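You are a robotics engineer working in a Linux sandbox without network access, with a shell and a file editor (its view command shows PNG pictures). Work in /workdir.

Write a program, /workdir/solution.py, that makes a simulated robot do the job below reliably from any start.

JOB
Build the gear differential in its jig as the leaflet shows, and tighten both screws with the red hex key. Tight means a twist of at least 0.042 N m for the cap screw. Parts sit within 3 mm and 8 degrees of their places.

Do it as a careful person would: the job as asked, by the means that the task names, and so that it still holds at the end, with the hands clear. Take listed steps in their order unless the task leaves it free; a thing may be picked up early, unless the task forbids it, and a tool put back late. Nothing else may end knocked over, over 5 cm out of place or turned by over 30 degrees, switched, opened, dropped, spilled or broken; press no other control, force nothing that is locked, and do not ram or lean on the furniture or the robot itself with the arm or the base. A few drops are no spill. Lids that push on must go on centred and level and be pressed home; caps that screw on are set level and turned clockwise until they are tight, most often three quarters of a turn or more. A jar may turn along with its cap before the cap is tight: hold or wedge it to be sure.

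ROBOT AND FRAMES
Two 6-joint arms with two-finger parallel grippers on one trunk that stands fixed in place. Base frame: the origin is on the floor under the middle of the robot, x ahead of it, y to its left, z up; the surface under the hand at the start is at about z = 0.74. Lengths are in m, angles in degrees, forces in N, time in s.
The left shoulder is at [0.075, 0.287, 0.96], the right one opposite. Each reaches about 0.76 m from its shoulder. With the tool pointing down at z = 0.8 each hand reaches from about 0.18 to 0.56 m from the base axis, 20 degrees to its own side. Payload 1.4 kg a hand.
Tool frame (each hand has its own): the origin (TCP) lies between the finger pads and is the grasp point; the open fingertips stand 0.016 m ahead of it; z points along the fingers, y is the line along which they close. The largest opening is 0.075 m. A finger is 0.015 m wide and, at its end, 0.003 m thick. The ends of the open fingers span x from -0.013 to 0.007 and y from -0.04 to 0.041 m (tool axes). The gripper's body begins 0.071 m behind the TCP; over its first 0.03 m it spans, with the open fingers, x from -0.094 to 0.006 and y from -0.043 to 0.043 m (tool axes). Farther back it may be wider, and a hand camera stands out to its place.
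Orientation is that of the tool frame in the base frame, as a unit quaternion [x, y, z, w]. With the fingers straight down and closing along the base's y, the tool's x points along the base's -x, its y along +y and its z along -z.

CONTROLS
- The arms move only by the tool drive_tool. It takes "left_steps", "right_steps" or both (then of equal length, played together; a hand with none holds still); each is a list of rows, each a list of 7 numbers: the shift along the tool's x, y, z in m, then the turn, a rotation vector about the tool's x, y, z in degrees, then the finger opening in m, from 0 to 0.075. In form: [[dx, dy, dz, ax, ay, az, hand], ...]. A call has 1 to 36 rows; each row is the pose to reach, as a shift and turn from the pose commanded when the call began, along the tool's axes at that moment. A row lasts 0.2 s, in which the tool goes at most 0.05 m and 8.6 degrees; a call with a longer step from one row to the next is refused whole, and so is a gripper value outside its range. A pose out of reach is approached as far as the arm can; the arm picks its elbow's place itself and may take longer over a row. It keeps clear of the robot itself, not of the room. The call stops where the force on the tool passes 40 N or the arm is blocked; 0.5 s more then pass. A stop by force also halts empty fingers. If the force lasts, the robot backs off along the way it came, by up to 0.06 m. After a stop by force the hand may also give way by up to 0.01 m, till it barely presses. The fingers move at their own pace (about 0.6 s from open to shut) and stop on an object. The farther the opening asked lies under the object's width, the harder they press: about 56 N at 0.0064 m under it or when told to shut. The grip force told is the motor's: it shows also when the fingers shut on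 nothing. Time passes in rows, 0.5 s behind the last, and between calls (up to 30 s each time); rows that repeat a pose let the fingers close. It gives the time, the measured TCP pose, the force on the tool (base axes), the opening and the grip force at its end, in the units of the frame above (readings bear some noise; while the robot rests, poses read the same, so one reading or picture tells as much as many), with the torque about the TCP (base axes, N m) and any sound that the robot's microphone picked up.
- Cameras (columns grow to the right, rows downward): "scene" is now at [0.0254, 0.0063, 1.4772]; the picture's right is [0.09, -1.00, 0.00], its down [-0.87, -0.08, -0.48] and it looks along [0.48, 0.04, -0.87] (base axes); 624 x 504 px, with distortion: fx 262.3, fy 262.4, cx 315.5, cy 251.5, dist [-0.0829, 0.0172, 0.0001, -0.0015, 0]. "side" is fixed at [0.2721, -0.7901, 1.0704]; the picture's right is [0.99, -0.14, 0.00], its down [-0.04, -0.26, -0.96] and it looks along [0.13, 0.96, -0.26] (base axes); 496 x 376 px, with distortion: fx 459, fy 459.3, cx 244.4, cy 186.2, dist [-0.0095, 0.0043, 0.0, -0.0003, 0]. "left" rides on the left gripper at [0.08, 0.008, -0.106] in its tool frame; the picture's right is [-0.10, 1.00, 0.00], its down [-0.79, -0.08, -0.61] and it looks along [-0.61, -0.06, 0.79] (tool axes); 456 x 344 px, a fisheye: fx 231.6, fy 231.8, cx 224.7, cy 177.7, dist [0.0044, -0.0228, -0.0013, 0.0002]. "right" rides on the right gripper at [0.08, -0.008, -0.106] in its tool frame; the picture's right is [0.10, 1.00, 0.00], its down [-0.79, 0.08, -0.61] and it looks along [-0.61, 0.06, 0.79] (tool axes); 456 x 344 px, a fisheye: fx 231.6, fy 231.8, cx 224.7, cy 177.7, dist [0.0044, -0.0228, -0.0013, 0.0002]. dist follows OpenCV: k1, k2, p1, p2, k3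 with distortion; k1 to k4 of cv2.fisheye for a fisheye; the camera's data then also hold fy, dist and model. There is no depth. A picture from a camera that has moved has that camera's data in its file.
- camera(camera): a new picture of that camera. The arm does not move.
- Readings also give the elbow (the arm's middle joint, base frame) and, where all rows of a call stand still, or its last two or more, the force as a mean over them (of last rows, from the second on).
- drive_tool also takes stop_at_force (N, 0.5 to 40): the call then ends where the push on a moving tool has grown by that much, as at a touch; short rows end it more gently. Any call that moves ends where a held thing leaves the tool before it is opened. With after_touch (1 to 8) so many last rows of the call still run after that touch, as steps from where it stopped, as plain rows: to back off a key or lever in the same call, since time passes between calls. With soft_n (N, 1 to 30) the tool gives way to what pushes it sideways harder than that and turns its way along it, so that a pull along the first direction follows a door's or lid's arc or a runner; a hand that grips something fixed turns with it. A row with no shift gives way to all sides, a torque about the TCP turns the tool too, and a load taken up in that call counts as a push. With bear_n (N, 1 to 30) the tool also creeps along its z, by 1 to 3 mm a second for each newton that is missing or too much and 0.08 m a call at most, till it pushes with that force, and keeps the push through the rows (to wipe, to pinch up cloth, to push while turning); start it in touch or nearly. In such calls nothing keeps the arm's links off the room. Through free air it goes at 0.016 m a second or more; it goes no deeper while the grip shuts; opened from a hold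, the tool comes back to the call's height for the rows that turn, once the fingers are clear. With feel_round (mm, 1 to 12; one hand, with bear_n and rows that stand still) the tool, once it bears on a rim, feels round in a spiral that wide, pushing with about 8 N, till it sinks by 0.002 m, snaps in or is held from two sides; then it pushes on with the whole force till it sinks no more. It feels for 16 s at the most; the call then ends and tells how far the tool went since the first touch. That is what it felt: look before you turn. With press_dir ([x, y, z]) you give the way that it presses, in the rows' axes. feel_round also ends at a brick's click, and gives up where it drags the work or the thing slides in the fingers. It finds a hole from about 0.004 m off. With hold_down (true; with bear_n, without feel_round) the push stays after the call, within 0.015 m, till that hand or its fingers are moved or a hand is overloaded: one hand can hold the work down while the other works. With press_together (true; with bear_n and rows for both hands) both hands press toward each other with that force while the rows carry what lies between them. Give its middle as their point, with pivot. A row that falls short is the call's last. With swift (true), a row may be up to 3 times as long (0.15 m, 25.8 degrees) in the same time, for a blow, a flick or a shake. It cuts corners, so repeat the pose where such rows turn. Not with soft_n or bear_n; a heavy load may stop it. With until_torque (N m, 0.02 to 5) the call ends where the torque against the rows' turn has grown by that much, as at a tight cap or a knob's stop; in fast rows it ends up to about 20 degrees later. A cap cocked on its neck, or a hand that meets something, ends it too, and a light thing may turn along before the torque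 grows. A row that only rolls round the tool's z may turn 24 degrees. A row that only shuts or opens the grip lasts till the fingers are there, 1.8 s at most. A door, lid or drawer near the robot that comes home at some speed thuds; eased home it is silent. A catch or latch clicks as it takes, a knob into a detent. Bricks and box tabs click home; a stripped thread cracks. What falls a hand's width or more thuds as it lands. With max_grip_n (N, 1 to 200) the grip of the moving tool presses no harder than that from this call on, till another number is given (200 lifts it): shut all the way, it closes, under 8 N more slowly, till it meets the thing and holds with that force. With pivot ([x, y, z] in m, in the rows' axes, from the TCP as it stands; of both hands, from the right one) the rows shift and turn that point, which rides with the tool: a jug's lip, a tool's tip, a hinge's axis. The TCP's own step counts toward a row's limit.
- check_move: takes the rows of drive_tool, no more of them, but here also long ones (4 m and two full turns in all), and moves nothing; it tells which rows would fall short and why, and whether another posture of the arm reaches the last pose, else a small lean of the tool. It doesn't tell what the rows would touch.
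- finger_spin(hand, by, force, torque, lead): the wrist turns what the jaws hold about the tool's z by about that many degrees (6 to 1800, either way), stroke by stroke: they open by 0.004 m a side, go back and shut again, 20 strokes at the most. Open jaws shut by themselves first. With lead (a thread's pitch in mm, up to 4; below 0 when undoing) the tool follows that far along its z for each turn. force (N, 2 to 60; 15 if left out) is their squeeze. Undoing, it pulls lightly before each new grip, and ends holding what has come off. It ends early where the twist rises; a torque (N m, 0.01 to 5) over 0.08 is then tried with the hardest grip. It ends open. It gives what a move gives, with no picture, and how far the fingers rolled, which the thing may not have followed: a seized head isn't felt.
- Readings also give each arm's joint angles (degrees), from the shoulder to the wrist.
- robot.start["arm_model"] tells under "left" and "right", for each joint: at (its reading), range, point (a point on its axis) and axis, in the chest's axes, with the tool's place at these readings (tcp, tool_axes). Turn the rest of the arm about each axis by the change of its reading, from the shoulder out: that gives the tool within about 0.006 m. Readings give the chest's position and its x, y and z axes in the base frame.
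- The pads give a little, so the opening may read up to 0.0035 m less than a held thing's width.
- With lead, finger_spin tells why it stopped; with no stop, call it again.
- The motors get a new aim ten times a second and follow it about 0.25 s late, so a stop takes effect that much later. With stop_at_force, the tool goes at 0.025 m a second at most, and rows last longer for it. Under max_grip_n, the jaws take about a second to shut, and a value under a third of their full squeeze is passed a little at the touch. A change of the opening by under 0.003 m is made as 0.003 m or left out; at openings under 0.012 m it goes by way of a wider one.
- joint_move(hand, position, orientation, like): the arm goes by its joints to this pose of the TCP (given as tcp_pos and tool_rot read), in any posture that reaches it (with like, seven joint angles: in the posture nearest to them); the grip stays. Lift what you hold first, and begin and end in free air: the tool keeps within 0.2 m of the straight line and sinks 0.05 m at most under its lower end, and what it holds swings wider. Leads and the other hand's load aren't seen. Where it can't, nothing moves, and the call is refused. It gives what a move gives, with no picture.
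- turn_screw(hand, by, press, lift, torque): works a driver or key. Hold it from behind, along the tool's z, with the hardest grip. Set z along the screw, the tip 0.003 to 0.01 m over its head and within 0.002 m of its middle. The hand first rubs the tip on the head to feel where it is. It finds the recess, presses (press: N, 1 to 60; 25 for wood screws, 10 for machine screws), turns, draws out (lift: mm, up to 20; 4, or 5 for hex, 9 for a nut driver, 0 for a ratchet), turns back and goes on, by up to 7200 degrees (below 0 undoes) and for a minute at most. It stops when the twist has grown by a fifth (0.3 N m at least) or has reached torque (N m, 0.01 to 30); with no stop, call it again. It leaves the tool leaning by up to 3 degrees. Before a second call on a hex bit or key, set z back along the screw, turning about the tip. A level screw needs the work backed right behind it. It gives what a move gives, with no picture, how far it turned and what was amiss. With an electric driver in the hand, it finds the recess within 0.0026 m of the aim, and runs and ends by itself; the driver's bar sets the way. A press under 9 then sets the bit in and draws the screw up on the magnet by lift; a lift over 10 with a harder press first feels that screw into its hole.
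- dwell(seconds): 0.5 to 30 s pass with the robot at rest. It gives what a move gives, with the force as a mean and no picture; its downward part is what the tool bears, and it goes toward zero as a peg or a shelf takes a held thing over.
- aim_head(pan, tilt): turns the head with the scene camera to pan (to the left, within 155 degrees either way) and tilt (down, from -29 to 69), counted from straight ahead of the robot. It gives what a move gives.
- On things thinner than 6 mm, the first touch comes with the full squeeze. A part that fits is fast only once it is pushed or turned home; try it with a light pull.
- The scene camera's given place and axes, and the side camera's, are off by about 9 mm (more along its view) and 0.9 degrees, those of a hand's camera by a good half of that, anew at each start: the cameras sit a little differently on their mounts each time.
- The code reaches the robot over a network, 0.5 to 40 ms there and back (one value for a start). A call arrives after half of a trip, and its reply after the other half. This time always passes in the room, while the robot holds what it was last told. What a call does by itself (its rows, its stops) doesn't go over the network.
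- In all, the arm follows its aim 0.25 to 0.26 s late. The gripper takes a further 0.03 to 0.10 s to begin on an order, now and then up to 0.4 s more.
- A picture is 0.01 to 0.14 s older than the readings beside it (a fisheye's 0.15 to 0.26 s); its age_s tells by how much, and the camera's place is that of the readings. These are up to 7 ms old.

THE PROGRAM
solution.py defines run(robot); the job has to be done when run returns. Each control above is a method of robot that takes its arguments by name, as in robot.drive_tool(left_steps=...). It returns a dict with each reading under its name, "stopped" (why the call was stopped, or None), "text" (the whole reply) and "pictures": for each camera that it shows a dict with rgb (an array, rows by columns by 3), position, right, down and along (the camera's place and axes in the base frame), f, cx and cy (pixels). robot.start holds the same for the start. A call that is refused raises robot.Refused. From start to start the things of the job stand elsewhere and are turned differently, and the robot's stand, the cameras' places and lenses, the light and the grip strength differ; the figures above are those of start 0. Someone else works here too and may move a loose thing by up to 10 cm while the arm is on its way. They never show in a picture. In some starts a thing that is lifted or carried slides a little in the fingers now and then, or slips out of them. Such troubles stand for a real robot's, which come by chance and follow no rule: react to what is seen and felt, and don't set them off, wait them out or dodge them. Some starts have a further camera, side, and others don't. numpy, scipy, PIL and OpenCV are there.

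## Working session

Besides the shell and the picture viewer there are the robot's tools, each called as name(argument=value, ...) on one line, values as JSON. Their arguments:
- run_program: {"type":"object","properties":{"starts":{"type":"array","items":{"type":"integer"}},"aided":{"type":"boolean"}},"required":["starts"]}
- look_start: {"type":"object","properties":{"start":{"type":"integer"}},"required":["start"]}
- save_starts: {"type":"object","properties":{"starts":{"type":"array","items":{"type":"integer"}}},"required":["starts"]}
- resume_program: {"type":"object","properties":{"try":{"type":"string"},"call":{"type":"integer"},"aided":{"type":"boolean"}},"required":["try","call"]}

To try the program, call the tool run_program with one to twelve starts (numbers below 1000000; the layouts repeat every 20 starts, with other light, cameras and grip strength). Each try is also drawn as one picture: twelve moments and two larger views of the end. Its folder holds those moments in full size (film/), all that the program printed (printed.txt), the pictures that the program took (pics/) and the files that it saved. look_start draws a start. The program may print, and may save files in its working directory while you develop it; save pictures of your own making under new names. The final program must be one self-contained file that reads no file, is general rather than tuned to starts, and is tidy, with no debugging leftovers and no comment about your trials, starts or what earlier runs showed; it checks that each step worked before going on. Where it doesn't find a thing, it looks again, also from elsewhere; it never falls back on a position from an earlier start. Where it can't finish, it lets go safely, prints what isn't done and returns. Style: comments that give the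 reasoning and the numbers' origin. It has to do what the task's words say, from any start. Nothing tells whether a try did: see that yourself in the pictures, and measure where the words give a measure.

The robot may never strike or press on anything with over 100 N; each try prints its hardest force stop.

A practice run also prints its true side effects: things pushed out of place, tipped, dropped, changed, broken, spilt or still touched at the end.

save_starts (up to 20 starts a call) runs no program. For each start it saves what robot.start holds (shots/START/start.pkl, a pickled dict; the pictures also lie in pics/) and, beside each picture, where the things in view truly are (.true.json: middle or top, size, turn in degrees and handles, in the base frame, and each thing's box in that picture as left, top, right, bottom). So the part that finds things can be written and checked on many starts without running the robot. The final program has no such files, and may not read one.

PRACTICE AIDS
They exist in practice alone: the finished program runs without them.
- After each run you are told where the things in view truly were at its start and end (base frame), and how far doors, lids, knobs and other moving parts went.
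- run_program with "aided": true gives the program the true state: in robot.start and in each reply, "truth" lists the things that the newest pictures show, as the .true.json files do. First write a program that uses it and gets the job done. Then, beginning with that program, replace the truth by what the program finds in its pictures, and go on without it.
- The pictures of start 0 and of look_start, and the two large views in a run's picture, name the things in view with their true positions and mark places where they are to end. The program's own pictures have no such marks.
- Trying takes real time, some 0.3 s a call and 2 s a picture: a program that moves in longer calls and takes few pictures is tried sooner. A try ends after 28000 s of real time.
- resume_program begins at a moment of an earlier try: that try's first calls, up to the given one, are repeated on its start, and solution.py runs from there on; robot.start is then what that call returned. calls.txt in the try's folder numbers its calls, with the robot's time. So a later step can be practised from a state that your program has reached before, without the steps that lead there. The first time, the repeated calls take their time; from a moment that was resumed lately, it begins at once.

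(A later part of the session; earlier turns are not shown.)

```bash
cd /workdir && ls && wc -l src/*.py *.py
```

```text
exp1.py
exp2.py
geo.json
geo1.pkl
geo2.pkl
geo3.pkl
geofit.py
lib.py
mont.py
pics
runs
shots
solution.py
src
start0
t1.py
t2.py
t3.py
t4.py
t5.py
tr.py
up.py
view
  136 src/a_base.py
  203 src/b_shape.py
   79 src/c_models.py
  222 src/d_view.py
   24 src/dev.py
   28 exp1.py
   37 exp2.py
   61 geofit.py
   47 lib.py
   16 mont.py
  197 solution.py
   12 t1.py
   14 t2.py
   43 t3.py
   34 t4.py
   25 t5.py
   20 tr.py
    8 up.py
 1206 total
```

```bash
cd /workdir && cat src/a_base.py src/b_shape.py
```

```text
import math
import numpy as np
import cv2
from scipy.spatial.transform import Rotation

RAD = math.pi / 180
X, Y, Z = np.eye(3)
norm = np.linalg.norm


def unit(v):
    v = np.asarray(v, float)
    return v / (norm(v, axis=-1, keepdims=True) + 1e-12)


def rot(v):
    """Rotation matrix of a rotation vector in radians."""
    return cv2.Rodrigues(np.asarray(v, float))[0]


def rotvec(R):
    return Rotation.from_matrix(R[:3, :3]).as_rotvec()


def frame(p=(0, 0, 0), R=None):
    T = np.eye(4)
    T[:3, 3] = p
    if R is not None:
        T[:3, :3] = R
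    return T


def inv(T):
    return frame(-T[:3, :3].T @ T[:3, 3], T[:3, :3].T)


def apply(T, pts):
    return np.asarray(pts, float) @ T[:3, :3].T + T[:3, 3]


def rx(a):
    c, s = math.cos(a), math.sin(a)
    return np.array([[1, 0, 0], [0, c, -s], [0, s, c]])


def ry(a):
    c, s = math.cos(a), math.sin(a)
    return np.array([[c, 0, s], [0, 1, 0], [-s, 0, c]])


def rz(a):
    c, s = math.cos(a), math.sin(a)
    return np.array([[c, -s, 0], [s, c, 0], [0, 0, 1]])


def wrap(a, period=2 * math.pi):
    return (a + period / 2) % period - period / 2


def nudge(T, d):
    """T shifted by d[:3] and turned about its own origin by d[3:], in the outer axes."""
    return frame(T[:3, 3] + d[:3], rot(d[3:6]) @ T[:3, :3])


def gap(A, B):
    """The d for which nudge(B, d) is A."""
    return np.r_[A[:3, 3] - B[:3, 3], rotvec(A[:3, :3] @ B[:3, :3].T)]


class Chain:
    """Kinematics of one arm, with the link lengths taken from the robot's arm model.

    Joint vectors are in radians and mirrored for the left arm, so both arms share one set of
    formulas: azimuth, shoulder, elbow, wrist pitch, wrist swing (0 is straight) and roll.
    """

    def __init__(self, start, hand):
        m = start["arm_model"][hand]
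        P, A = np.array(m["point"]), np.array(m["axis"])
        self.sign = np.array([1, 1, 1, 1, 1, 1] if A[0][2] > 0 else [-1, 1, 1, 1, -1, -1], float)
        self.base = np.array([P[0][0], P[0][1], P[1][2]]) + np.round(start["chest position"], 3)
        wrist = P[5] + A[5] * np.linalg.lstsq(np.c_[A[5], -A[6]], P[6] - P[5], rcond=None)[0][0]
        self.l = np.round([norm((P[1] - P[0])[:2]), norm(P[3] - P[1]), norm(P[4] - P[3]), norm(wrist - P[4])], 4)
        self.tip = np.array(m["tool_axes"]) @ (np.array(m["tcp"]) - wrist)
        fore = P[4] - P[3]
        self.crank = (m["at"][1] + m["at"][3]) * RAD - math.atan2(norm(fore[:2]), fore[2])
        ends = np.array([self.joints(e) for e in np.array(m["range"]).T])
        self.lo, self.hi = ends.min(0), ends.max(0)

    def joints(self, reading):
        q = np.array(reading, float)[[0, 1, 3, 4, 5, 6]]
        q[4] -= 90
        return q * self.sign * RAD

    def reading(self, q):
        q = q / self.sign / RAD
        return [q[0], q[1], 0.0, q[2], q[3], q[4] + 90, q[5]]

    def links(self, q):
        """The tool's frame, and a point on and the direction of each joint's axis."""
        R1 = rz(q[0])
        out, side = R1[:, 0], R1[:, 1]
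        pts = [self.base, self.base + self.l[0] * out]
        for length, a in zip(self.l[1:], (q[1], q[1] + q[2] - self.crank, q[1] + q[2] + q[3])):
            pts.append(pts[-1] + length * (math.sin(a) * out + math.cos(a) * Z))
        R4 = R1 @ ry(q[1] + q[2] + q[3])
        R = R4 @ rx(q[4]) @ rz(q[5])
        return (frame(pts[4] + R @ self.tip, R), np.array(pts + [pts[4]]),
                np.array([Z, side, side, side, R4[:, 0], R[:, 2]]))

    def fk(self, q):
        return self.links(q)[0]

    def jacobian(self, q):
        T, pts, axes = self.links(q)
        return np.vstack([np.cross(axes, T[:3, 3] - pts).T, axes.T])

    def ik(self, T):
        """Elbow-up joints for the tool frame T (limits unchecked), or None beyond the arm's length."""
        R = T[:3, :3]
        w = T[:3, 3] - R @ self.tip - self.base
        az = math.atan2(w[1], w[0])
        S = rz(-az) @ R
        swing = -math.asin(max(-1, min(1, S[1, 2])))
        pitch = math.atan2(S[0, 2], S[2, 2]) % (2 * math.pi)
        roll = math.atan2(S[1, 0], S[1, 1])
        u = math.hypot(w[0], w[1]) - self.l[0] - self.l[3] * math.sin(pitch)
        v = w[2] - self.l[3] * math.cos(pitch)
        a, b = self.l[1:3]
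        c = (u * u + v * v - a * a - b * b) / (2 * a * b)
        if abs(c) >= 1:
            return None
        bend = math.acos(c)
        q2 = math.atan2(u, v) - math.atan2(b * math.sin(bend), a + b * c)
        q3 = bend + self.crank
        return np.array([az, q2, q3, pitch - q2 - q3, swing, roll])


# ---------------------------------------------------------------------------- solid models

MM = 0.001
# Typical picture colours of an upward face, when the table's wood is scaled to WOOD.
WOOD = (215, 183, 133)
PAINT = dict(wood=WOOD, white=(208, 208, 208), black=(28, 28, 28), dark=(58, 58, 62), finger=(55, 55, 55),
             grey=(160, 160, 164), shade=(85, 85, 90), steel=(170, 170, 172), blue=(98, 134, 168),
             navy=(35, 55, 80), orange=(235, 125, 30), rust=(185, 75, 8), hole=(70, 30, 8), brass=(190, 150, 65),
             gold=(185, 135, 35), green=(95, 175, 120), cyan=(110, 175, 205), red=(235, 65, 50))


class Cone:
    """A cylinder or frustum (mm) from z0 to z1 along the z of the frame `at`; `cut` removes material."""

    def __init__(self, paint, z0, z1, r0, r1=None, at=None, cut=False, edges=True):
        self.paint, self.cut, self.edges = paint, cut, edges
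        self.z, self.r = np.array([z0, z1]) * MM, np.array([r0, r0 if r1 is None else r1]) * MM
        self.T = np.eye(4) if at is None else at
        self.slope = (self.r[1] - self.r[0]) / (self.z[1] - self.z[0])

    def distance(self, pts):
        p = (pts - self.T[:3, 3]) @ self.T[:3, :3]
        side = np.hypot(p[..., 0], p[..., 1]) - self.r[0] - self.slope * (p[..., 2] - self.z[0])
        return np.maximum(side / math.hypot(1, self.slope), np.maximum(self.z[0] - p[..., 2], p[..., 2] - self.z[1]))

    def creases(self, step):
        for z, r in zip(self.z, self.r):
            n = 4 * max(2, round(r * math.pi / 2 / step))
            a = (np.arange(n) + 0.5) * 2 * math.pi / n
            yield (apply(self.T, np.c_[r * np.cos(a), r * np.sin(a), z + 0 * a]),
                   np.c_[-np.sin(a), np.cos(a), 0 * a] @ self.T[:3, :3].T)

    def limbs(self, eye, step):
        """Points on, and directions of, the two lines that outline the mantle as seen from `eye`."""
        e = (eye - self.T[:3, 3]) @ self.T[:3, :3]
        c = (self.r[0] + self.slope * (e[2] - self.z[0])) / (math.hypot(e[0], e[1]) + 1e-9)
        if abs(c) < 0.97:
            for s in (-1, 1):
                a = math.atan2(e[1], e[0]) + s * math.acos(c)
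                yield along(*apply(self.T, np.c_[self.r * math.cos(a), self.r * math.sin(a), self.z]), step)

    def span(self, eye, rays):
        """Where the rays enter and leave."""
        o, d = (eye - self.T[:3, 3]) @ self.T[:3, :3], self.T[:3, :3].T @ rays.T
        dz = d[2] + 1e-12
        s0, s1 = (self.z[0] - o[2]) / dz, (self.z[1] - o[2]) / dz
        r, dr = self.r[0] + self.slope * (o[2] - self.z[0]), self.slope * dz
        a = d[0] ** 2 + d[1] ** 2 - dr ** 2 + 1e-14
        b = o[0] * d[0] + o[1] * d[1] - r * dr
        disc = b * b - a * (o[0] ** 2 + o[1] ** 2 - r * r)
        root = np.sqrt(np.maximum(disc, 0))
        t0, t1 = (-b - root) / a, (-b + root) / a
        t0, t1 = np.where((a < 0) & (dr < 0), -9.0, t0), np.where((a < 0) & (dr > 0), 9.0, t1)
        return np.where(disc < 0, 9.0, np.maximum(t0, np.minimum(s0, s1))), np.minimum(t1, np.maximum(s0, s1))

    def normal(self, pts):
        p = (pts - self.T[:3, 3]) @ self.T[:3, :3]
        n = unit(p * [1, 1, 0]) - self.slope * Z
        n[p[:, 2] < self.z[0] + 1e-6], n[p[:, 2] > self.z[1] - 1e-6] = -Z, Z
        return unit(n) @ self.T[:3, :3].T


class Block:
    """A convex body with eight corners (mm): two quadrilaterals, joined corner to corner."""

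    FACES = ((0, 1, 2, 3), (4, 5, 6, 7), (0, 1, 5, 4), (1, 2, 6, 5), (2, 3, 7, 6), (3, 0, 4, 7))
    EDGES = ((0, 1), (1, 2), (2, 3), (3, 0), (4, 5), (5, 6), (6, 7), (7, 4), (0, 4), (1, 5), (2, 6), (3, 7))

    def __init__(self, paint, corners, at=None, cut=False, edges=True):
        self.paint, self.cut, self.edges = paint, cut, edges
        self.v = apply(np.eye(4) if at is None else at, np.array(corners) * MM)
        f = self.v[np.array(self.FACES)]
        n = unit(np.cross(f[:, 2] - f[:, 0], f[:, 3] - f[:, 1]) * 1e6)
        self.n = n * np.sign(((f.mean(1) - self.v.mean(0)) * n).sum(1))[:, None]
        self.d = (f.mean(1) * self.n).sum(1)

    def distance(self, pts):
        return (pts @ self.n.T - self.d).max(-1)

    def creases(self, step):
        return (along(self.v[i], self.v[j], step) for i, j in self.EDGES)

    def limbs(self, eye, step):
        return ()

    def span(self, eye, rays):
        speed = self.n @ rays.T + 1e-12
        t = (self.d - self.n @ eye)[:, None] / speed
        return np.where(speed < 0, t, -9.0).max(0), np.where(speed > 0, t, 9.0).min(0)

    def normal(self, pts):
        return self.n[(pts @ self.n.T - self.d).argmax(1)]


def along(a, b, step):
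    n = max(1, round(norm(b - a) / step))
    return a + (b - a) * ((np.arange(n) + 0.5) / n)[:, None], np.tile(unit(b - a), (n, 1))


def box(paint, z0, z1, wx, wy, **more):
    return Block(paint, [(sx * wx / 2, sy * wy / 2, z) for z in (z0, z1)
                         for sx, sy in ((-1, -1), (1, -1), (1, 1), (-1, 1))], **more)


def spot(x, y, z=0, turn=0):
    """The frame at (x, y, z) mm in axes turned about z by `turn` degrees."""
    return frame(rz(turn * RAD) @ np.array([x, y, z]) * MM, rz(turn * RAD))


class Shape:
    """Convex pieces laid over one another in order; a later piece overrides the earlier ones."""

    def __init__(self, pieces, step):
        self.pieces, self.step = pieces, step * MM
        self.solid = np.array([not p.cut for p in pieces])
        self.colour = np.array([PAINT[p.paint] for p in pieces], float)
        found = [(pts, tan, np.full(len(pts), i)) for i, p in enumerate(pieces) for pts, tan in p.creases(self.step)]
        pts, tan, owner = (np.concatenate(a) for a in zip(*found))
        hull = pts[self.solid[owner]]
        self.lo, self.hi = hull.min(0), hull.max(0)
        self.mid = (self.lo + self.hi) / 2
        self.radius = norm(hull - self.mid, axis=1).max() + self.step
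        # A piece's edge is an edge of the whole only where there is both air and material round it.
        u = unit(np.cross(tan, [0.31, 0.53, 0.79]))
        v = np.cross(tan, u)
        filled = sum(self.distance(pts + 1e-4 * (math.cos(a) * u + math.sin(a) * v)) < 0 for a in np.arange(12) * 0.524)
        keep = (filled > 0) & (filled < 12) & np.array([p.edges for p in pieces])[owner]
        self.pts, self.tan, self.owner = pts[keep], tan[keep], owner[keep]
        self.skin = pts[(filled > 0) & (filled < 12)]

    def distance(self, pts):
        """About how far the points are from the surface (negative inside)."""
        d = np.full(pts.shape[:-1], 9.0)
        for p in self.pieces:
            d = np.maximum(d, -p.distance(pts)) if p.cut else np.minimum(d, p.distance(pts))
        return d

    def outline(self, eye):
        found = [(pts, tan, np.full(len(pts), i)) for i, p in enumerate(self.pieces) if p.edges and not p.cut
                 for pts, tan in p.limbs(eye, self.step)]
        return [np.concatenate(a) for a in zip((self.pts, self.tan, self.owner), *found)]

    def cast(self, eye, rays):
        """The distance to the first surface along each ray (9 for a miss), and that surface's piece."""
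        spans = np.array([p.span(eye, rays) for p in self.pieces])
        t0, t1 = spans[:, 0], spans[:, 1]
        t = np.where(t0 < t1, np.where(self.solid[:, None], t0, t1), 9.0)
        t[t < 0] = 9.0
        if not self.solid.all():
            inside, probe = np.zeros(t.shape, bool), t + 2e-6
            for j, solid in enumerate(self.solid):
                hit = (t0[j] < probe) & (probe < t1[j])
                inside = inside | hit if solid else inside & ~hit
            t[~inside] = 9.0
        return t.min(0), t.argmin(0)

    def normals(self, pts, piece):
        n = np.zeros_like(pts)
        for i in np.unique(piece):
            n[piece == i] = self.pieces[i].normal(pts[piece == i]) * (1 if self.solid[i] else -1)
        return n


class Thing:
    """A shape at a place."""

    def __init__(self, name, shape, T=None):
        self.name, self.shape, self.T = name, shape, T

    def at(self, T):
        return Thing(self.name, self.shape, T)

    def distance(self, pts):
        return self.shape.distance((pts - self.T[:3, 3]) @ self.T[:3, :3])

    def centre(self):
        return apply(self.T, self.shape.mid)


TABLE = 0.74


def trace(things, eye, rays):
    """Depth, expected colour and index of the thing (-1 for the table) that each ray meets."""
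    depth = np.where(rays[:, 2] < -0.02, (TABLE - eye[2]) / np.minimum(rays[:, 2], -0.02), 8.0)
    colour, which = np.tile(np.array(WOOD, float), (len(rays), 1)), np.full(len(rays), -1)
    for k, thing in enumerate(things):
        shape, R = thing.shape, thing.T[:3, :3]
        to = thing.centre() - eye
        near = np.flatnonzero(rays @ to > math.sqrt(to @ to - shape.radius ** 2) if norm(to) > shape.radius
                              else np.ones(len(rays)))
        if len(near):
            o, d = (eye - thing.T[:3, 3]) @ R, rays[near] @ R
            t, piece = shape.cast(o, d)
            hit = t < depth[near]
            near, t, piece = near[hit], t[hit], piece[hit]
            # The light comes from above: walls look about two thirds as bright as tops.
            up = shape.normals(o + t[:, None] * d[hit], piece) @ R[2]
            depth[near], which[near] = t, k
            colour[near] = shape.colour[piece] * (0.68 + 0.32 * np.maximum(up, -0.5))[:, None]
    return depth, colour, which
```

```bash
cd /workdir && cat src/c_models.py src/d_view.py src/dev.py
```

```text
def jig_shape(g):
    return Shape([box("blue", 0, g['h0'], g['wx'], g['wy']), box("grey", g['h0'], g['h1'], g['tx'], g['ty']),
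                  box("shade", g['h0'], g['h1'], g['px'], g['py'], cut=True)], 2.5)


def plate(g):
    return [box("black", 0, g['t']-0.05, g['w'], g['w']), box("white", g['t']-0.05, g['t'], g['w'], g['w'])]


def tube(g,k,hole=True):
    at=spot(g[k+'x'],g[k+'y'])
    return [Cone("grey", 8, g[k+'h'], g[k+'r'], at=at)]+([Cone("black", 9, g[k+'h'], g[k+'i'], at=at, cut=True)] if hole else [])


def gear_board_shape(g):
    at=spot(g['cx'],g['cy'])
    return Shape(plate(g)+[box("grey",8,g['ch'],g['cwx'],g['cwy'],at=at),box("shade",8,g['ch'],g['cpx'],g['cpy'],at=at,cut=True)]+tube(g,'s')+tube(g,'p',0)+tube(g,'u',0), 3)


def flange_board_shape(g):
    return Shape(plate(g)+tube(g,'k')+tube(g,'a')+tube(g,'b')+[
        Cone("dark",8,16.5,g['gr'],at=spot(-45,45)),Cone("grey",16.5,g['gh'],g['gi'],at=spot(-45,45)),
        Cone("dark",8,16,g['br0'],at=spot(-58,-25)),Cone("shade",16,g['bh0'],g['bi0'],at=spot(-58,-25))], 3)

def case_shape(g):
    t=g['top']
    return Shape([box("orange",0,g['b'],g['bx'],g['by']),Cone("orange",g['b'],t,g['r']),Cone("rust",g['fl'],t,g['ri'],cut=True),
        Cone("hole",0,g['fl'],g['rh'],cut=True),box("rust",g['sl'],t,2*g['sr'],g['sw'],at=spot(0,0,0,45),cut=True),box("rust",g['sl'],t,g['sw'],2*g['sr'],at=spot(0,0,0,45),cut=True)]
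        +[Cone("hole",t-10,t,g['hr'],at=spot(g['pc'],0,0,a),cut=True) for a in(0,180)]
        +[Cone("steel",t,g['dz'],g['dr'],at=spot(g['pc'],0,0,a)) for a in(90,270)],1.5)

def sun_shape(g):
    return Shape([Cone("steel",0,1,g['rs']-1,g['rs']),Cone("steel",1,g['z0'],g['rs']),Cone("grey",g['z0'],g['z1'],g['r']),Cone("grey",g['z1'],g['z2'],g['r'],g['rt'])],1.2)

def cross_shape(g):
    P=[box("dark",-g['ch'],g['ch'],g['c'],g['c'])]
    for a in(0,90,180,270):
        at=frame(R=rz(a*RAD)@ry(90*RAD))
        P+=[Cone("steel",g['c']/2,g['L'],g['rp'],at=at),Cone("gold",g['g0'],g['g1'],g['r0'],g['r1'],at=at)]
    return Shape(P,1.2)

def gasket_shape(g):
    return Shape([Cone("green",0,1.5,g['r']),Cone("green",0,1.5,g['ri'],cut=True)]+[Cone("hole",0,1.5,g['hr%d'%(a%180)],at=spot(g['pc'],0,0,a),cut=True) for a in(0,90,180,270)],1.5)

def ring_shape(g):
    return Shape([Cone("dark",0,g['t'],g['r']),Cone("dark",g['t'],g['z1'],g['r1'],g['r2']),Cone("grey",g['z1'],g['z2'],g['rh']),Cone("black",0,g['z2'],g['ri'],cut=True)]+[Cone("black",0,g['t'],g['hr%d'%(a%180)],at=spot(g['pc'],0,0,a),cut=True) for a in(0,90,180,270)],1.5)

def bearing_shape(g):
    return Shape([Cone("steel",0,g['h'],g['r']),Cone("cyan",g['h']-.1,g['h']+.02,g['rc']),Cone("steel",g['h']-.1,g['h']+.04,g['rd']),Cone("shade",0,g['h']+.04,g['ri'],cut=True)],1.2)

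def cup_shape(g):
    return Shape([Cone("brass",0,g['h'],g['r']),Cone("hole",g['z'],g['h'],g['ri'],cut=True),box("hole",g['zs'],g['h'],17,g['w'],cut=True)],1)

def screw_shape(g):
    return Shape([Cone("black",0,g['z'],g['rs']),Cone("dark",g['z'],g['h'],g['r'])],0.8)

def key_shape(g):
    return Shape([Cone("steel",0,g['z0'],g['rs']),Cone("red",g['z0'],g['z1'],g['rn']),box("red",g['z1'],g['z2'],g['wx'],g['wy'])],1.5)

def finger_shape(g,s=1):
    L=[[(g[f'f{i}'],s*g[f'i{i}'],g[f'z{i}']),(g[f'f{i}'],s*g[f'o{i}'],g[f'z{i}']),(g[f'b{i}'],s*g[f'o{i}'],g[f'z{i}']),(g[f'b{i}'],s*g[f'i{i}'],g[f'z{i}'])] for i in range(4)]
    return Shape([Block("finger",L[i]+L[i+1]) for i in range(3)],1.2)

GEO={'jig':(jig_shape,dict(h0=15,h1=43,wx=84,wy=120,tx=43,ty=50,px=20,py=27)),
'gear board':(gear_board_shape,dict(t=8,w=180,cx=-45,cy=-40,ch=21,cwx=29,cwy=36,cpx=20,cpy=27,sx=-55,sy=55,sh=39,sr=8,si=4,px=45,py=-38,ph=18,pr=5,ux=0,uy=23,uh=13,ur=3)),
'flange board':(flange_board_shape,dict(t=8,w=180,kx=55,ky=-48,kh=44,kr=7,ki=2,ax=-8,ay=-25,ah=20,ar=4.5,ai=2.2,bx=-8,by=-65,bh=20,br=4.5,bi=2.2,gr=22,gh=18,gi=16,br0=13,bh0=18,bi0=9)),
'case':(case_shape,dict(b=12,bx=19,by=26,top=38,r=27,fl=18,ri=17,rh=4,sl=31,sr=25.5,sw=4.5,hr=2.2,pc=22.5,dz=44,dr=2)),
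'sun':(sun_shape,dict(rs=3.5,z0=30,z1=33,z2=38,r=14,rt=8)),
'cross':(cross_shape,dict(ch=5,c=10,L=24.5,rp=1.8,g0=8,g1=14.5,r0=4,r1=7.3)),
'gasket':(gasket_shape,dict(r=27,ri=17,pc=22.5,hr0=2.4,hr90=2.4)),
'ring':(ring_shape,dict(t=6,r=28.5,z1=12,r1=17,r2=12,z2=21,rh=10,ri=4,pc=22.5,hr0=2.3,hr90=2.3)),
'bearing':(bearing_shape,dict(h=8,r=16,rc=15,rd=11.5,ri=10.3)),
'cup':(cup_shape,dict(h=22,r=8,z=12,ri=5,zs=13,w=4)),
'screw':(screw_shape,dict(z=14,h=18,rs=2,r=3.5)),
'key':(key_shape,dict(z0=66,z1=78,z2=94,rs=1.6,rn=5,wx=14,wy=56)),
'finger':(finger_shape,dict(z0=16,z1=-3,z2=-40,z3=-54,f0=4,f1=5,f2=6,f3=6.5,b0=-3,b1=-17,b2=-48,b3=-75,i0=0,i1=0.5,i2=2,i3=3,o0=2,o1=7,o2=25,o3=26)),
}


# ---------------------------------------------------------------------------- pictures and fitting

class View:
    """A picture with its lens and the best known place of its camera (columns right, down, along)."""

    def __init__(self, pic):
        self.rgb = pic["rgb"]
        self.f, self.c = np.array([pic["f"], pic.get("fy", pic["f"])]), np.array([pic["cx"], pic["cy"]])
        self.k = np.array(pic.get("dist", np.zeros(5)), float)
        self.fisheye = pic.get("model") == "fisheye"
        U, _, Vt = np.linalg.svd(np.array([pic["right"], pic["down"], pic["along"]], float).T)
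        self.told = frame(pic["position"], U @ Vt)
        self.T = self.told.copy()
        self.free = np.ones(self.rgb.shape[:2], np.uint8)
        self.own = []
        self.gain = np.ones(3, np.float32)
        self.cache = {}

    def bend(self, a):
        """Picture radius (in focal lengths) of a ray at the angle `a` from the optical axis."""
        k = self.k
        if self.fisheye:
            s = a * a
            return a * (1 + s * (k[0] + s * (k[1] + s * (k[2] + s * k[3]))))
        r = np.tan(np.minimum(a, 1.15))
        return r * (1 + r * r * (k[0] + r * r * k[1]))

    def project(self, pts):
        p = (pts - self.T[:3, 3]) @ self.T[:3, :3]
        r = np.hypot(p[..., 0], p[..., 1]) + 1e-12
        return p[..., :2] * (self.bend(np.minimum(np.arctan2(r, p[..., 2]), 1.5)) / r)[..., None] * self.f + self.c

    def rays(self, px):
        m = (np.asarray(px, float) - self.c) / self.f
        r = np.hypot(m[..., 0], m[..., 1]) + 1e-12
        table = np.linspace(0, 1.5 if self.fisheye else 1.15, 300)
        a = np.interp(r, self.bend(table), table)
        return np.concatenate([m * (np.sin(a) / r)[..., None], np.cos(a)[..., None]], -1) @ self.T[:3, :3].T

    def on_plane(self, px, z):
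        d = self.rays(px)
        return self.T[:3, 3] + d * ((z - self.T[2, 3]) / np.minimum(d[..., 2], -0.02))[..., None]

    def usable(self, px):
        h, w = self.free.shape
        x, y = np.rint(px[..., 0]).astype(int), np.rint(px[..., 1]).astype(int)
        return (x > 2) & (x < w - 3) & (y > 2) & (y < h - 3) & (self.free[y.clip(0, h - 1), x.clip(0, w - 1)] > 0)

    def balance(self):
        """Scales the channels so that the table looks like WOOD, whatever the light and exposure."""
        h, w = self.free.shape
        px = np.stack(np.meshgrid(np.arange(10, w - 10, 5), np.arange(5, h - 10, 5)), -1).reshape(-1, 2)
        c = self.rgb[px[:, 1], px[:, 0]].astype(float) + 1
        warm = np.log(c[:, 0] / c[:, 2])
        wood = (warm > 0.2) & (warm < 0.9) & (c[:, 0] > 60) & (c[:, 1] > 0.7 * c[:, 0]) & self.usable(px)
        if wood.sum() > 50:
            self.gain = (WOOD / np.median(c[wood], 0)).astype(np.float32)
        self.cache = {}

    def smooth(self, blur):
        if blur not in self.cache:
            self.cache[blur] = cv2.GaussianBlur(self.rgb * self.gain, (0, 0), blur)
        return self.cache[blur]

    def sample(self, px, blur=0.6):
        grid = px.reshape(-1, px.shape[-2], 2).astype(np.float32)
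        return cv2.remap(self.smooth(blur), grid, None, cv2.INTER_CUBIC if blur < 1 else cv2.INTER_LINEAR,
                         borderMode=cv2.BORDER_REPLICATE).reshape(px.shape[:-1] + (3,))


class Edges:
    """The edges of one thing that a view should show, with the colour step expected across each."""

    def __init__(self, view, thing, others=(), most=400):
        self.view, self.thing = view, thing
        eye = view.T[:3, 3]
        pts, tan, owner = thing.shape.outline(apply(inv(thing.T), eye))
        pts, tan = apply(thing.T, pts), tan @ thing.T[:3, :3].T
        px = view.project(pts)
        way = view.project(pts + 1e-5 * tan) - px
        # An edge seen nearly end-on tells nothing.
        ok = np.flatnonzero(view.usable(px) & (norm(way, axis=1) * norm(pts - eye, axis=1) > 0.3e-5 * view.f[0]))
        if len(ok) > 2 * most:
            ok = ok[np.linspace(0, len(ok) - 1, 2 * most).astype(int)]
        pts, px, owner, n = pts[ok], px[ok], owner[ok], unit(way[ok] * 1e3)[:, ::-1] * [1, -1]
        scene = [thing] + [t for t in list(others) + view.own if t.name != thing.name]
        probes = view.rays(px[:, None] + np.array([-1.8, -0.15, 0.15, 1.8])[:, None] * n[:, None])
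        depth, colour, which = (a.reshape((len(px), 4) + a.shape[1:]) for a in trace(scene, eye, probes.reshape(-1, 3)))
        step = colour[:, 2] - colour[:, 1]
        size = norm(step, axis=1)
        off = depth[:, 1:3] - norm(pts - eye, axis=1)[:, None]
        ok = (np.abs(off.min(1)) < 3.5 * MM) & (size > 25) & (which[:, 1:3] == 0).any(1)
        # Two edges closer than the lens's blur push each other's peaks apart, so they count less.
        crowd = (norm(colour[:, 0] - colour[:, 1], axis=1) + norm(colour[:, 3] - colour[:, 2], axis=1)) / (size + 1)
        self.pts, self.px, self.n, self.owner = pts[ok], px[ok], n[ok], owner[ok]
        self.step, self.size, self.clean = unit(step[ok]), size[ok], 1 / (1 + 3 * crowd[ok] ** 2)
        self.rim = (which[ok, 1] != which[ok, 2])
        self.flow = np.stack([view.project(self.pts + 1e-5 * a) - self.px for a in np.eye(3)], -1) / 1e-5

    def motion(self, about):
        """Pixels moved (N x 2 x 6) for a shift of the thing and a turn about the point `about`."""
        return np.concatenate([self.flow, np.cross((self.pts - about)[:, None], self.flow)], -1)

    def response(self, px, blur):
        """From about -1 to 1: how well the picture shows each edge at the pixels `px` (... x N x 2)."""
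        d = self.n * max(1.2, blur)
        change = self.view.sample(px + d, blur) - self.view.sample(px - d, blur)
        fit = (change * self.step).sum(-1)
        return np.tanh(fit / (0.3 * self.size + 8)) * np.abs(fit) / (norm(change, axis=-1) + 3)

    def measure(self, reach):
        """How far across each edge the picture shows it (pixels), and how much to trust that."""
        s = np.arange(-reach - 1, reach + 1.01, 0.5)
        line = self.view.sample(self.px[:, None] + s[:, None] * self.n[:, None])
        change = line[:, 2:] - line[:, :-2]
        fit = (change * self.step[:, None]).sum(-1)
        a, b, c = fit[:, :-2], fit[:, 1:-1], fit[:, 2:]
        good = np.tanh(b / (0.15 * self.size[:, None] + 4)) * (b / (norm(change[:, 1:-1], axis=-1) + 1)) ** 2
        good = good * ((b >= a) & (b > c) & (b > 3))
        i = (good * np.exp(-0.5 * (s[2:-2] / reach) ** 2)).argmax(1)
        j = np.arange(len(i))
        a, b, c = a[j, i], b[j, i], c[j, i]
        return s[2:-2][i] + 0.25 * ((a - c) / np.minimum(a - 2 * b + c, -1e-6)).clip(-1, 1), good[j, i] * self.clean


EDGE_NOISE = 0.6  # pixels; wider than one edge point's scatter, as neighbouring points share their errors


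def solve(J, r, w, info, pull, width):
    """Robust least squares for J d = r with a prior (information `info`, centred on `pull`)."""
    d = np.zeros(J.shape[1])
    for scale in (width, width, width * 0.6, width * 0.4, width * 0.25, 0, 0):
        k = w / (1 + ((r - J @ d) / max(scale, 0.5)) ** 2) ** 2 / EDGE_NOISE ** 2
        H = J.T @ (J * k[:, None]) + info
        d = np.linalg.solve(H, J.T @ (k * r) + info @ pull)
    return d, H


def search(sets, motions, cov, rounds=5, count=400):
    """The offset, within about two deviations `cov` of none, at which the edges match best."""
    rng = np.random.default_rng(0)
    root = np.linalg.cholesky(cov)
    picks = [np.linspace(0, len(e.px) - 1, min(len(e.px), 90)).astype(int) for e in sets]
    thin = []
    for e, k in zip(sets, picks):
        t = object.__new__(Edges)
        t.view, t.px, t.n, t.step, t.size = e.view, e.px[k], e.n[k], e.step[k], e.size[k]
        thin.append(t)
    flows = [m[k] @ root for m, k in zip(motions, picks)]
    reach = math.sqrt(np.mean(np.concatenate([(f ** 2).sum((1, 2)) for f in flows])))
    best, width = np.zeros((1, len(cov))), 1.1
    for _ in range(rounds):
        z = np.r_[best, best[rng.integers(len(best), size=count)] + width * rng.standard_normal((count, len(cov)))]
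        blur = min((1, 2, 3, 5, 8), key=lambda b: abs(b - 0.35 * width * reach))
        score = sum(t.response(t.px + np.moveaxis(f @ z.T, -1, 0), blur).sum(1) for t, f in zip(thin, flows))
        score = score / sum(len(k) for k in picks) - 0.004 * (z ** 2).sum(1)
        best, width = z[np.argsort(-score)[:12]], width * 0.5
    return root @ best[0]


def spread(mm, degrees):
    return np.diag(np.r_[np.broadcast_to(mm, 3) * MM, np.broadcast_to(degrees, 3) * RAD] ** 2)


def agreement(sets):
    """The share of the expected edges that the picture shows within about a pixel."""
    total = hits = 0
    for e in sets:
        r, w = e.measure(2)
        total += e.clean.sum()
        hits += (np.minimum(w * 1.6, e.clean) * np.exp(-(r / 1.1) ** 4)).sum()
    return hits / (total + 2)


def locate_camera(view, marks, others, cov):
    """Moves the view's camera, from a guess with the covariance `cov`, to where the `marks` fit."""
    guess, info = view.T.copy(), np.linalg.inv(cov)
    wide = cov[3:, 3:].trace() + cov[:3, :3].trace() / 0.04 > 0.014 ** 2
    H, sets = info, []
    for reach in (None, 5, 3, 2) if wide else (4, 2):
        sets = [e for e in (Edges(view, t, others) for t in marks) if len(e.px) > 5]
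        if not sets:
            return 0.0, cov
        motions = [-e.motion(view.T[:3, 3]) for e in sets]
        if reach is None:
            d = search(sets, motions, cov, 6, 600)
        else:
            J = np.concatenate([np.einsum("ni,nij->nj", e.n, m) for e, m in zip(sets, motions)])
            r, w = (np.concatenate(a) for a in zip(*(e.measure(reach) for e in sets)))
            d, H = solve(J, r, w, info, gap(guess, view.T), reach)
        view.T = nudge(view.T, d)
    for e in sets:
        e.px = view.project(e.pts)
    return agreement(sets), np.linalg.inv(H)


def fit_thing(thing, views, others, cov, reaches=(None, 3, 2, 2), extra=None):
    """Moves `thing`, from a guess whose centre and turn have the covariance `cov`, to where the views show it.

    Returns the share of its edges that the views show there and the covariance that is left.
    """
    pivot = frame(thing.shape.mid)
    guess, info = thing.T @ pivot, np.linalg.inv(cov)
    H, sets = info, []
    for reach in reaches:
        sets = [e for e in (Edges(v, thing, others) for v in views) if len(e.px) > 3]
        if not sets:
            return 0.0, cov
        now = thing.T @ pivot
        motions = [e.motion(now[:3, 3]) for e in sets]
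        if reach is None:
            d = search(sets, motions, cov, 4, 200)
        else:
            J = np.concatenate([np.einsum("ni,nij->nj", e.n, m) for e, m in zip(sets, motions)])
            r, w = (np.concatenate(a) for a in zip(*(e.measure(reach) for e in sets)))
            d, H = solve(J, r, w, info, gap(guess, now), reach)
        thing.T = nudge(now, d) @ inv(pivot)
    for e, m in zip(sets, motions):
        e.px = e.px + m @ d
    return agreement(sets), np.linalg.inv(H)
import pickle as _pk, time as _tm
class Rec:
    """dev only: logs calls"""
    def __init__(s,robot):
        s.r=robot;s.start=robot.start;s.Refused=robot.Refused;s.f=open('log.pkl','wb');s.n=0;s.tag=None
        s.put('start',{},robot.start)
    def put(s,name,k,r):
        r=dict(r)
        if r.get('pictures'): r['pictures']={c:{**p,'rgb':cv2.imencode('.png',p['rgb'])[1]} for c,p in r['pictures'].items()}
        _pk.dump((name,k,r,s.tag),s.f);s.f.flush()
    def __getattr__(s,name):
        def f(**k):
            r=getattr(s.r,name)(**k);s.n+=1;s.put(name,k,r);return r
        return f
def load_log(d):
    L=[];f=open(d+'/log.pkl','rb')
    while True:
        try: e=_pk.load(f)
        except EOFError: break
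        for p in (e[2].get('pictures') or {}).values(): p['rgb']=cv2.imdecode(p['rgb'],1)
        L.append(e)
    return L
def rpose(r,h): return frame(r[h+'_tcp_pos'],Rotation.from_quat(r[h+'_tool_rot']).as_matrix())
def down(p,yaw=0,pitch=0,side=0): return frame(p,rz(yaw*RAD)@rx(side*RAD)@ry((180-pitch)*RAD))
```

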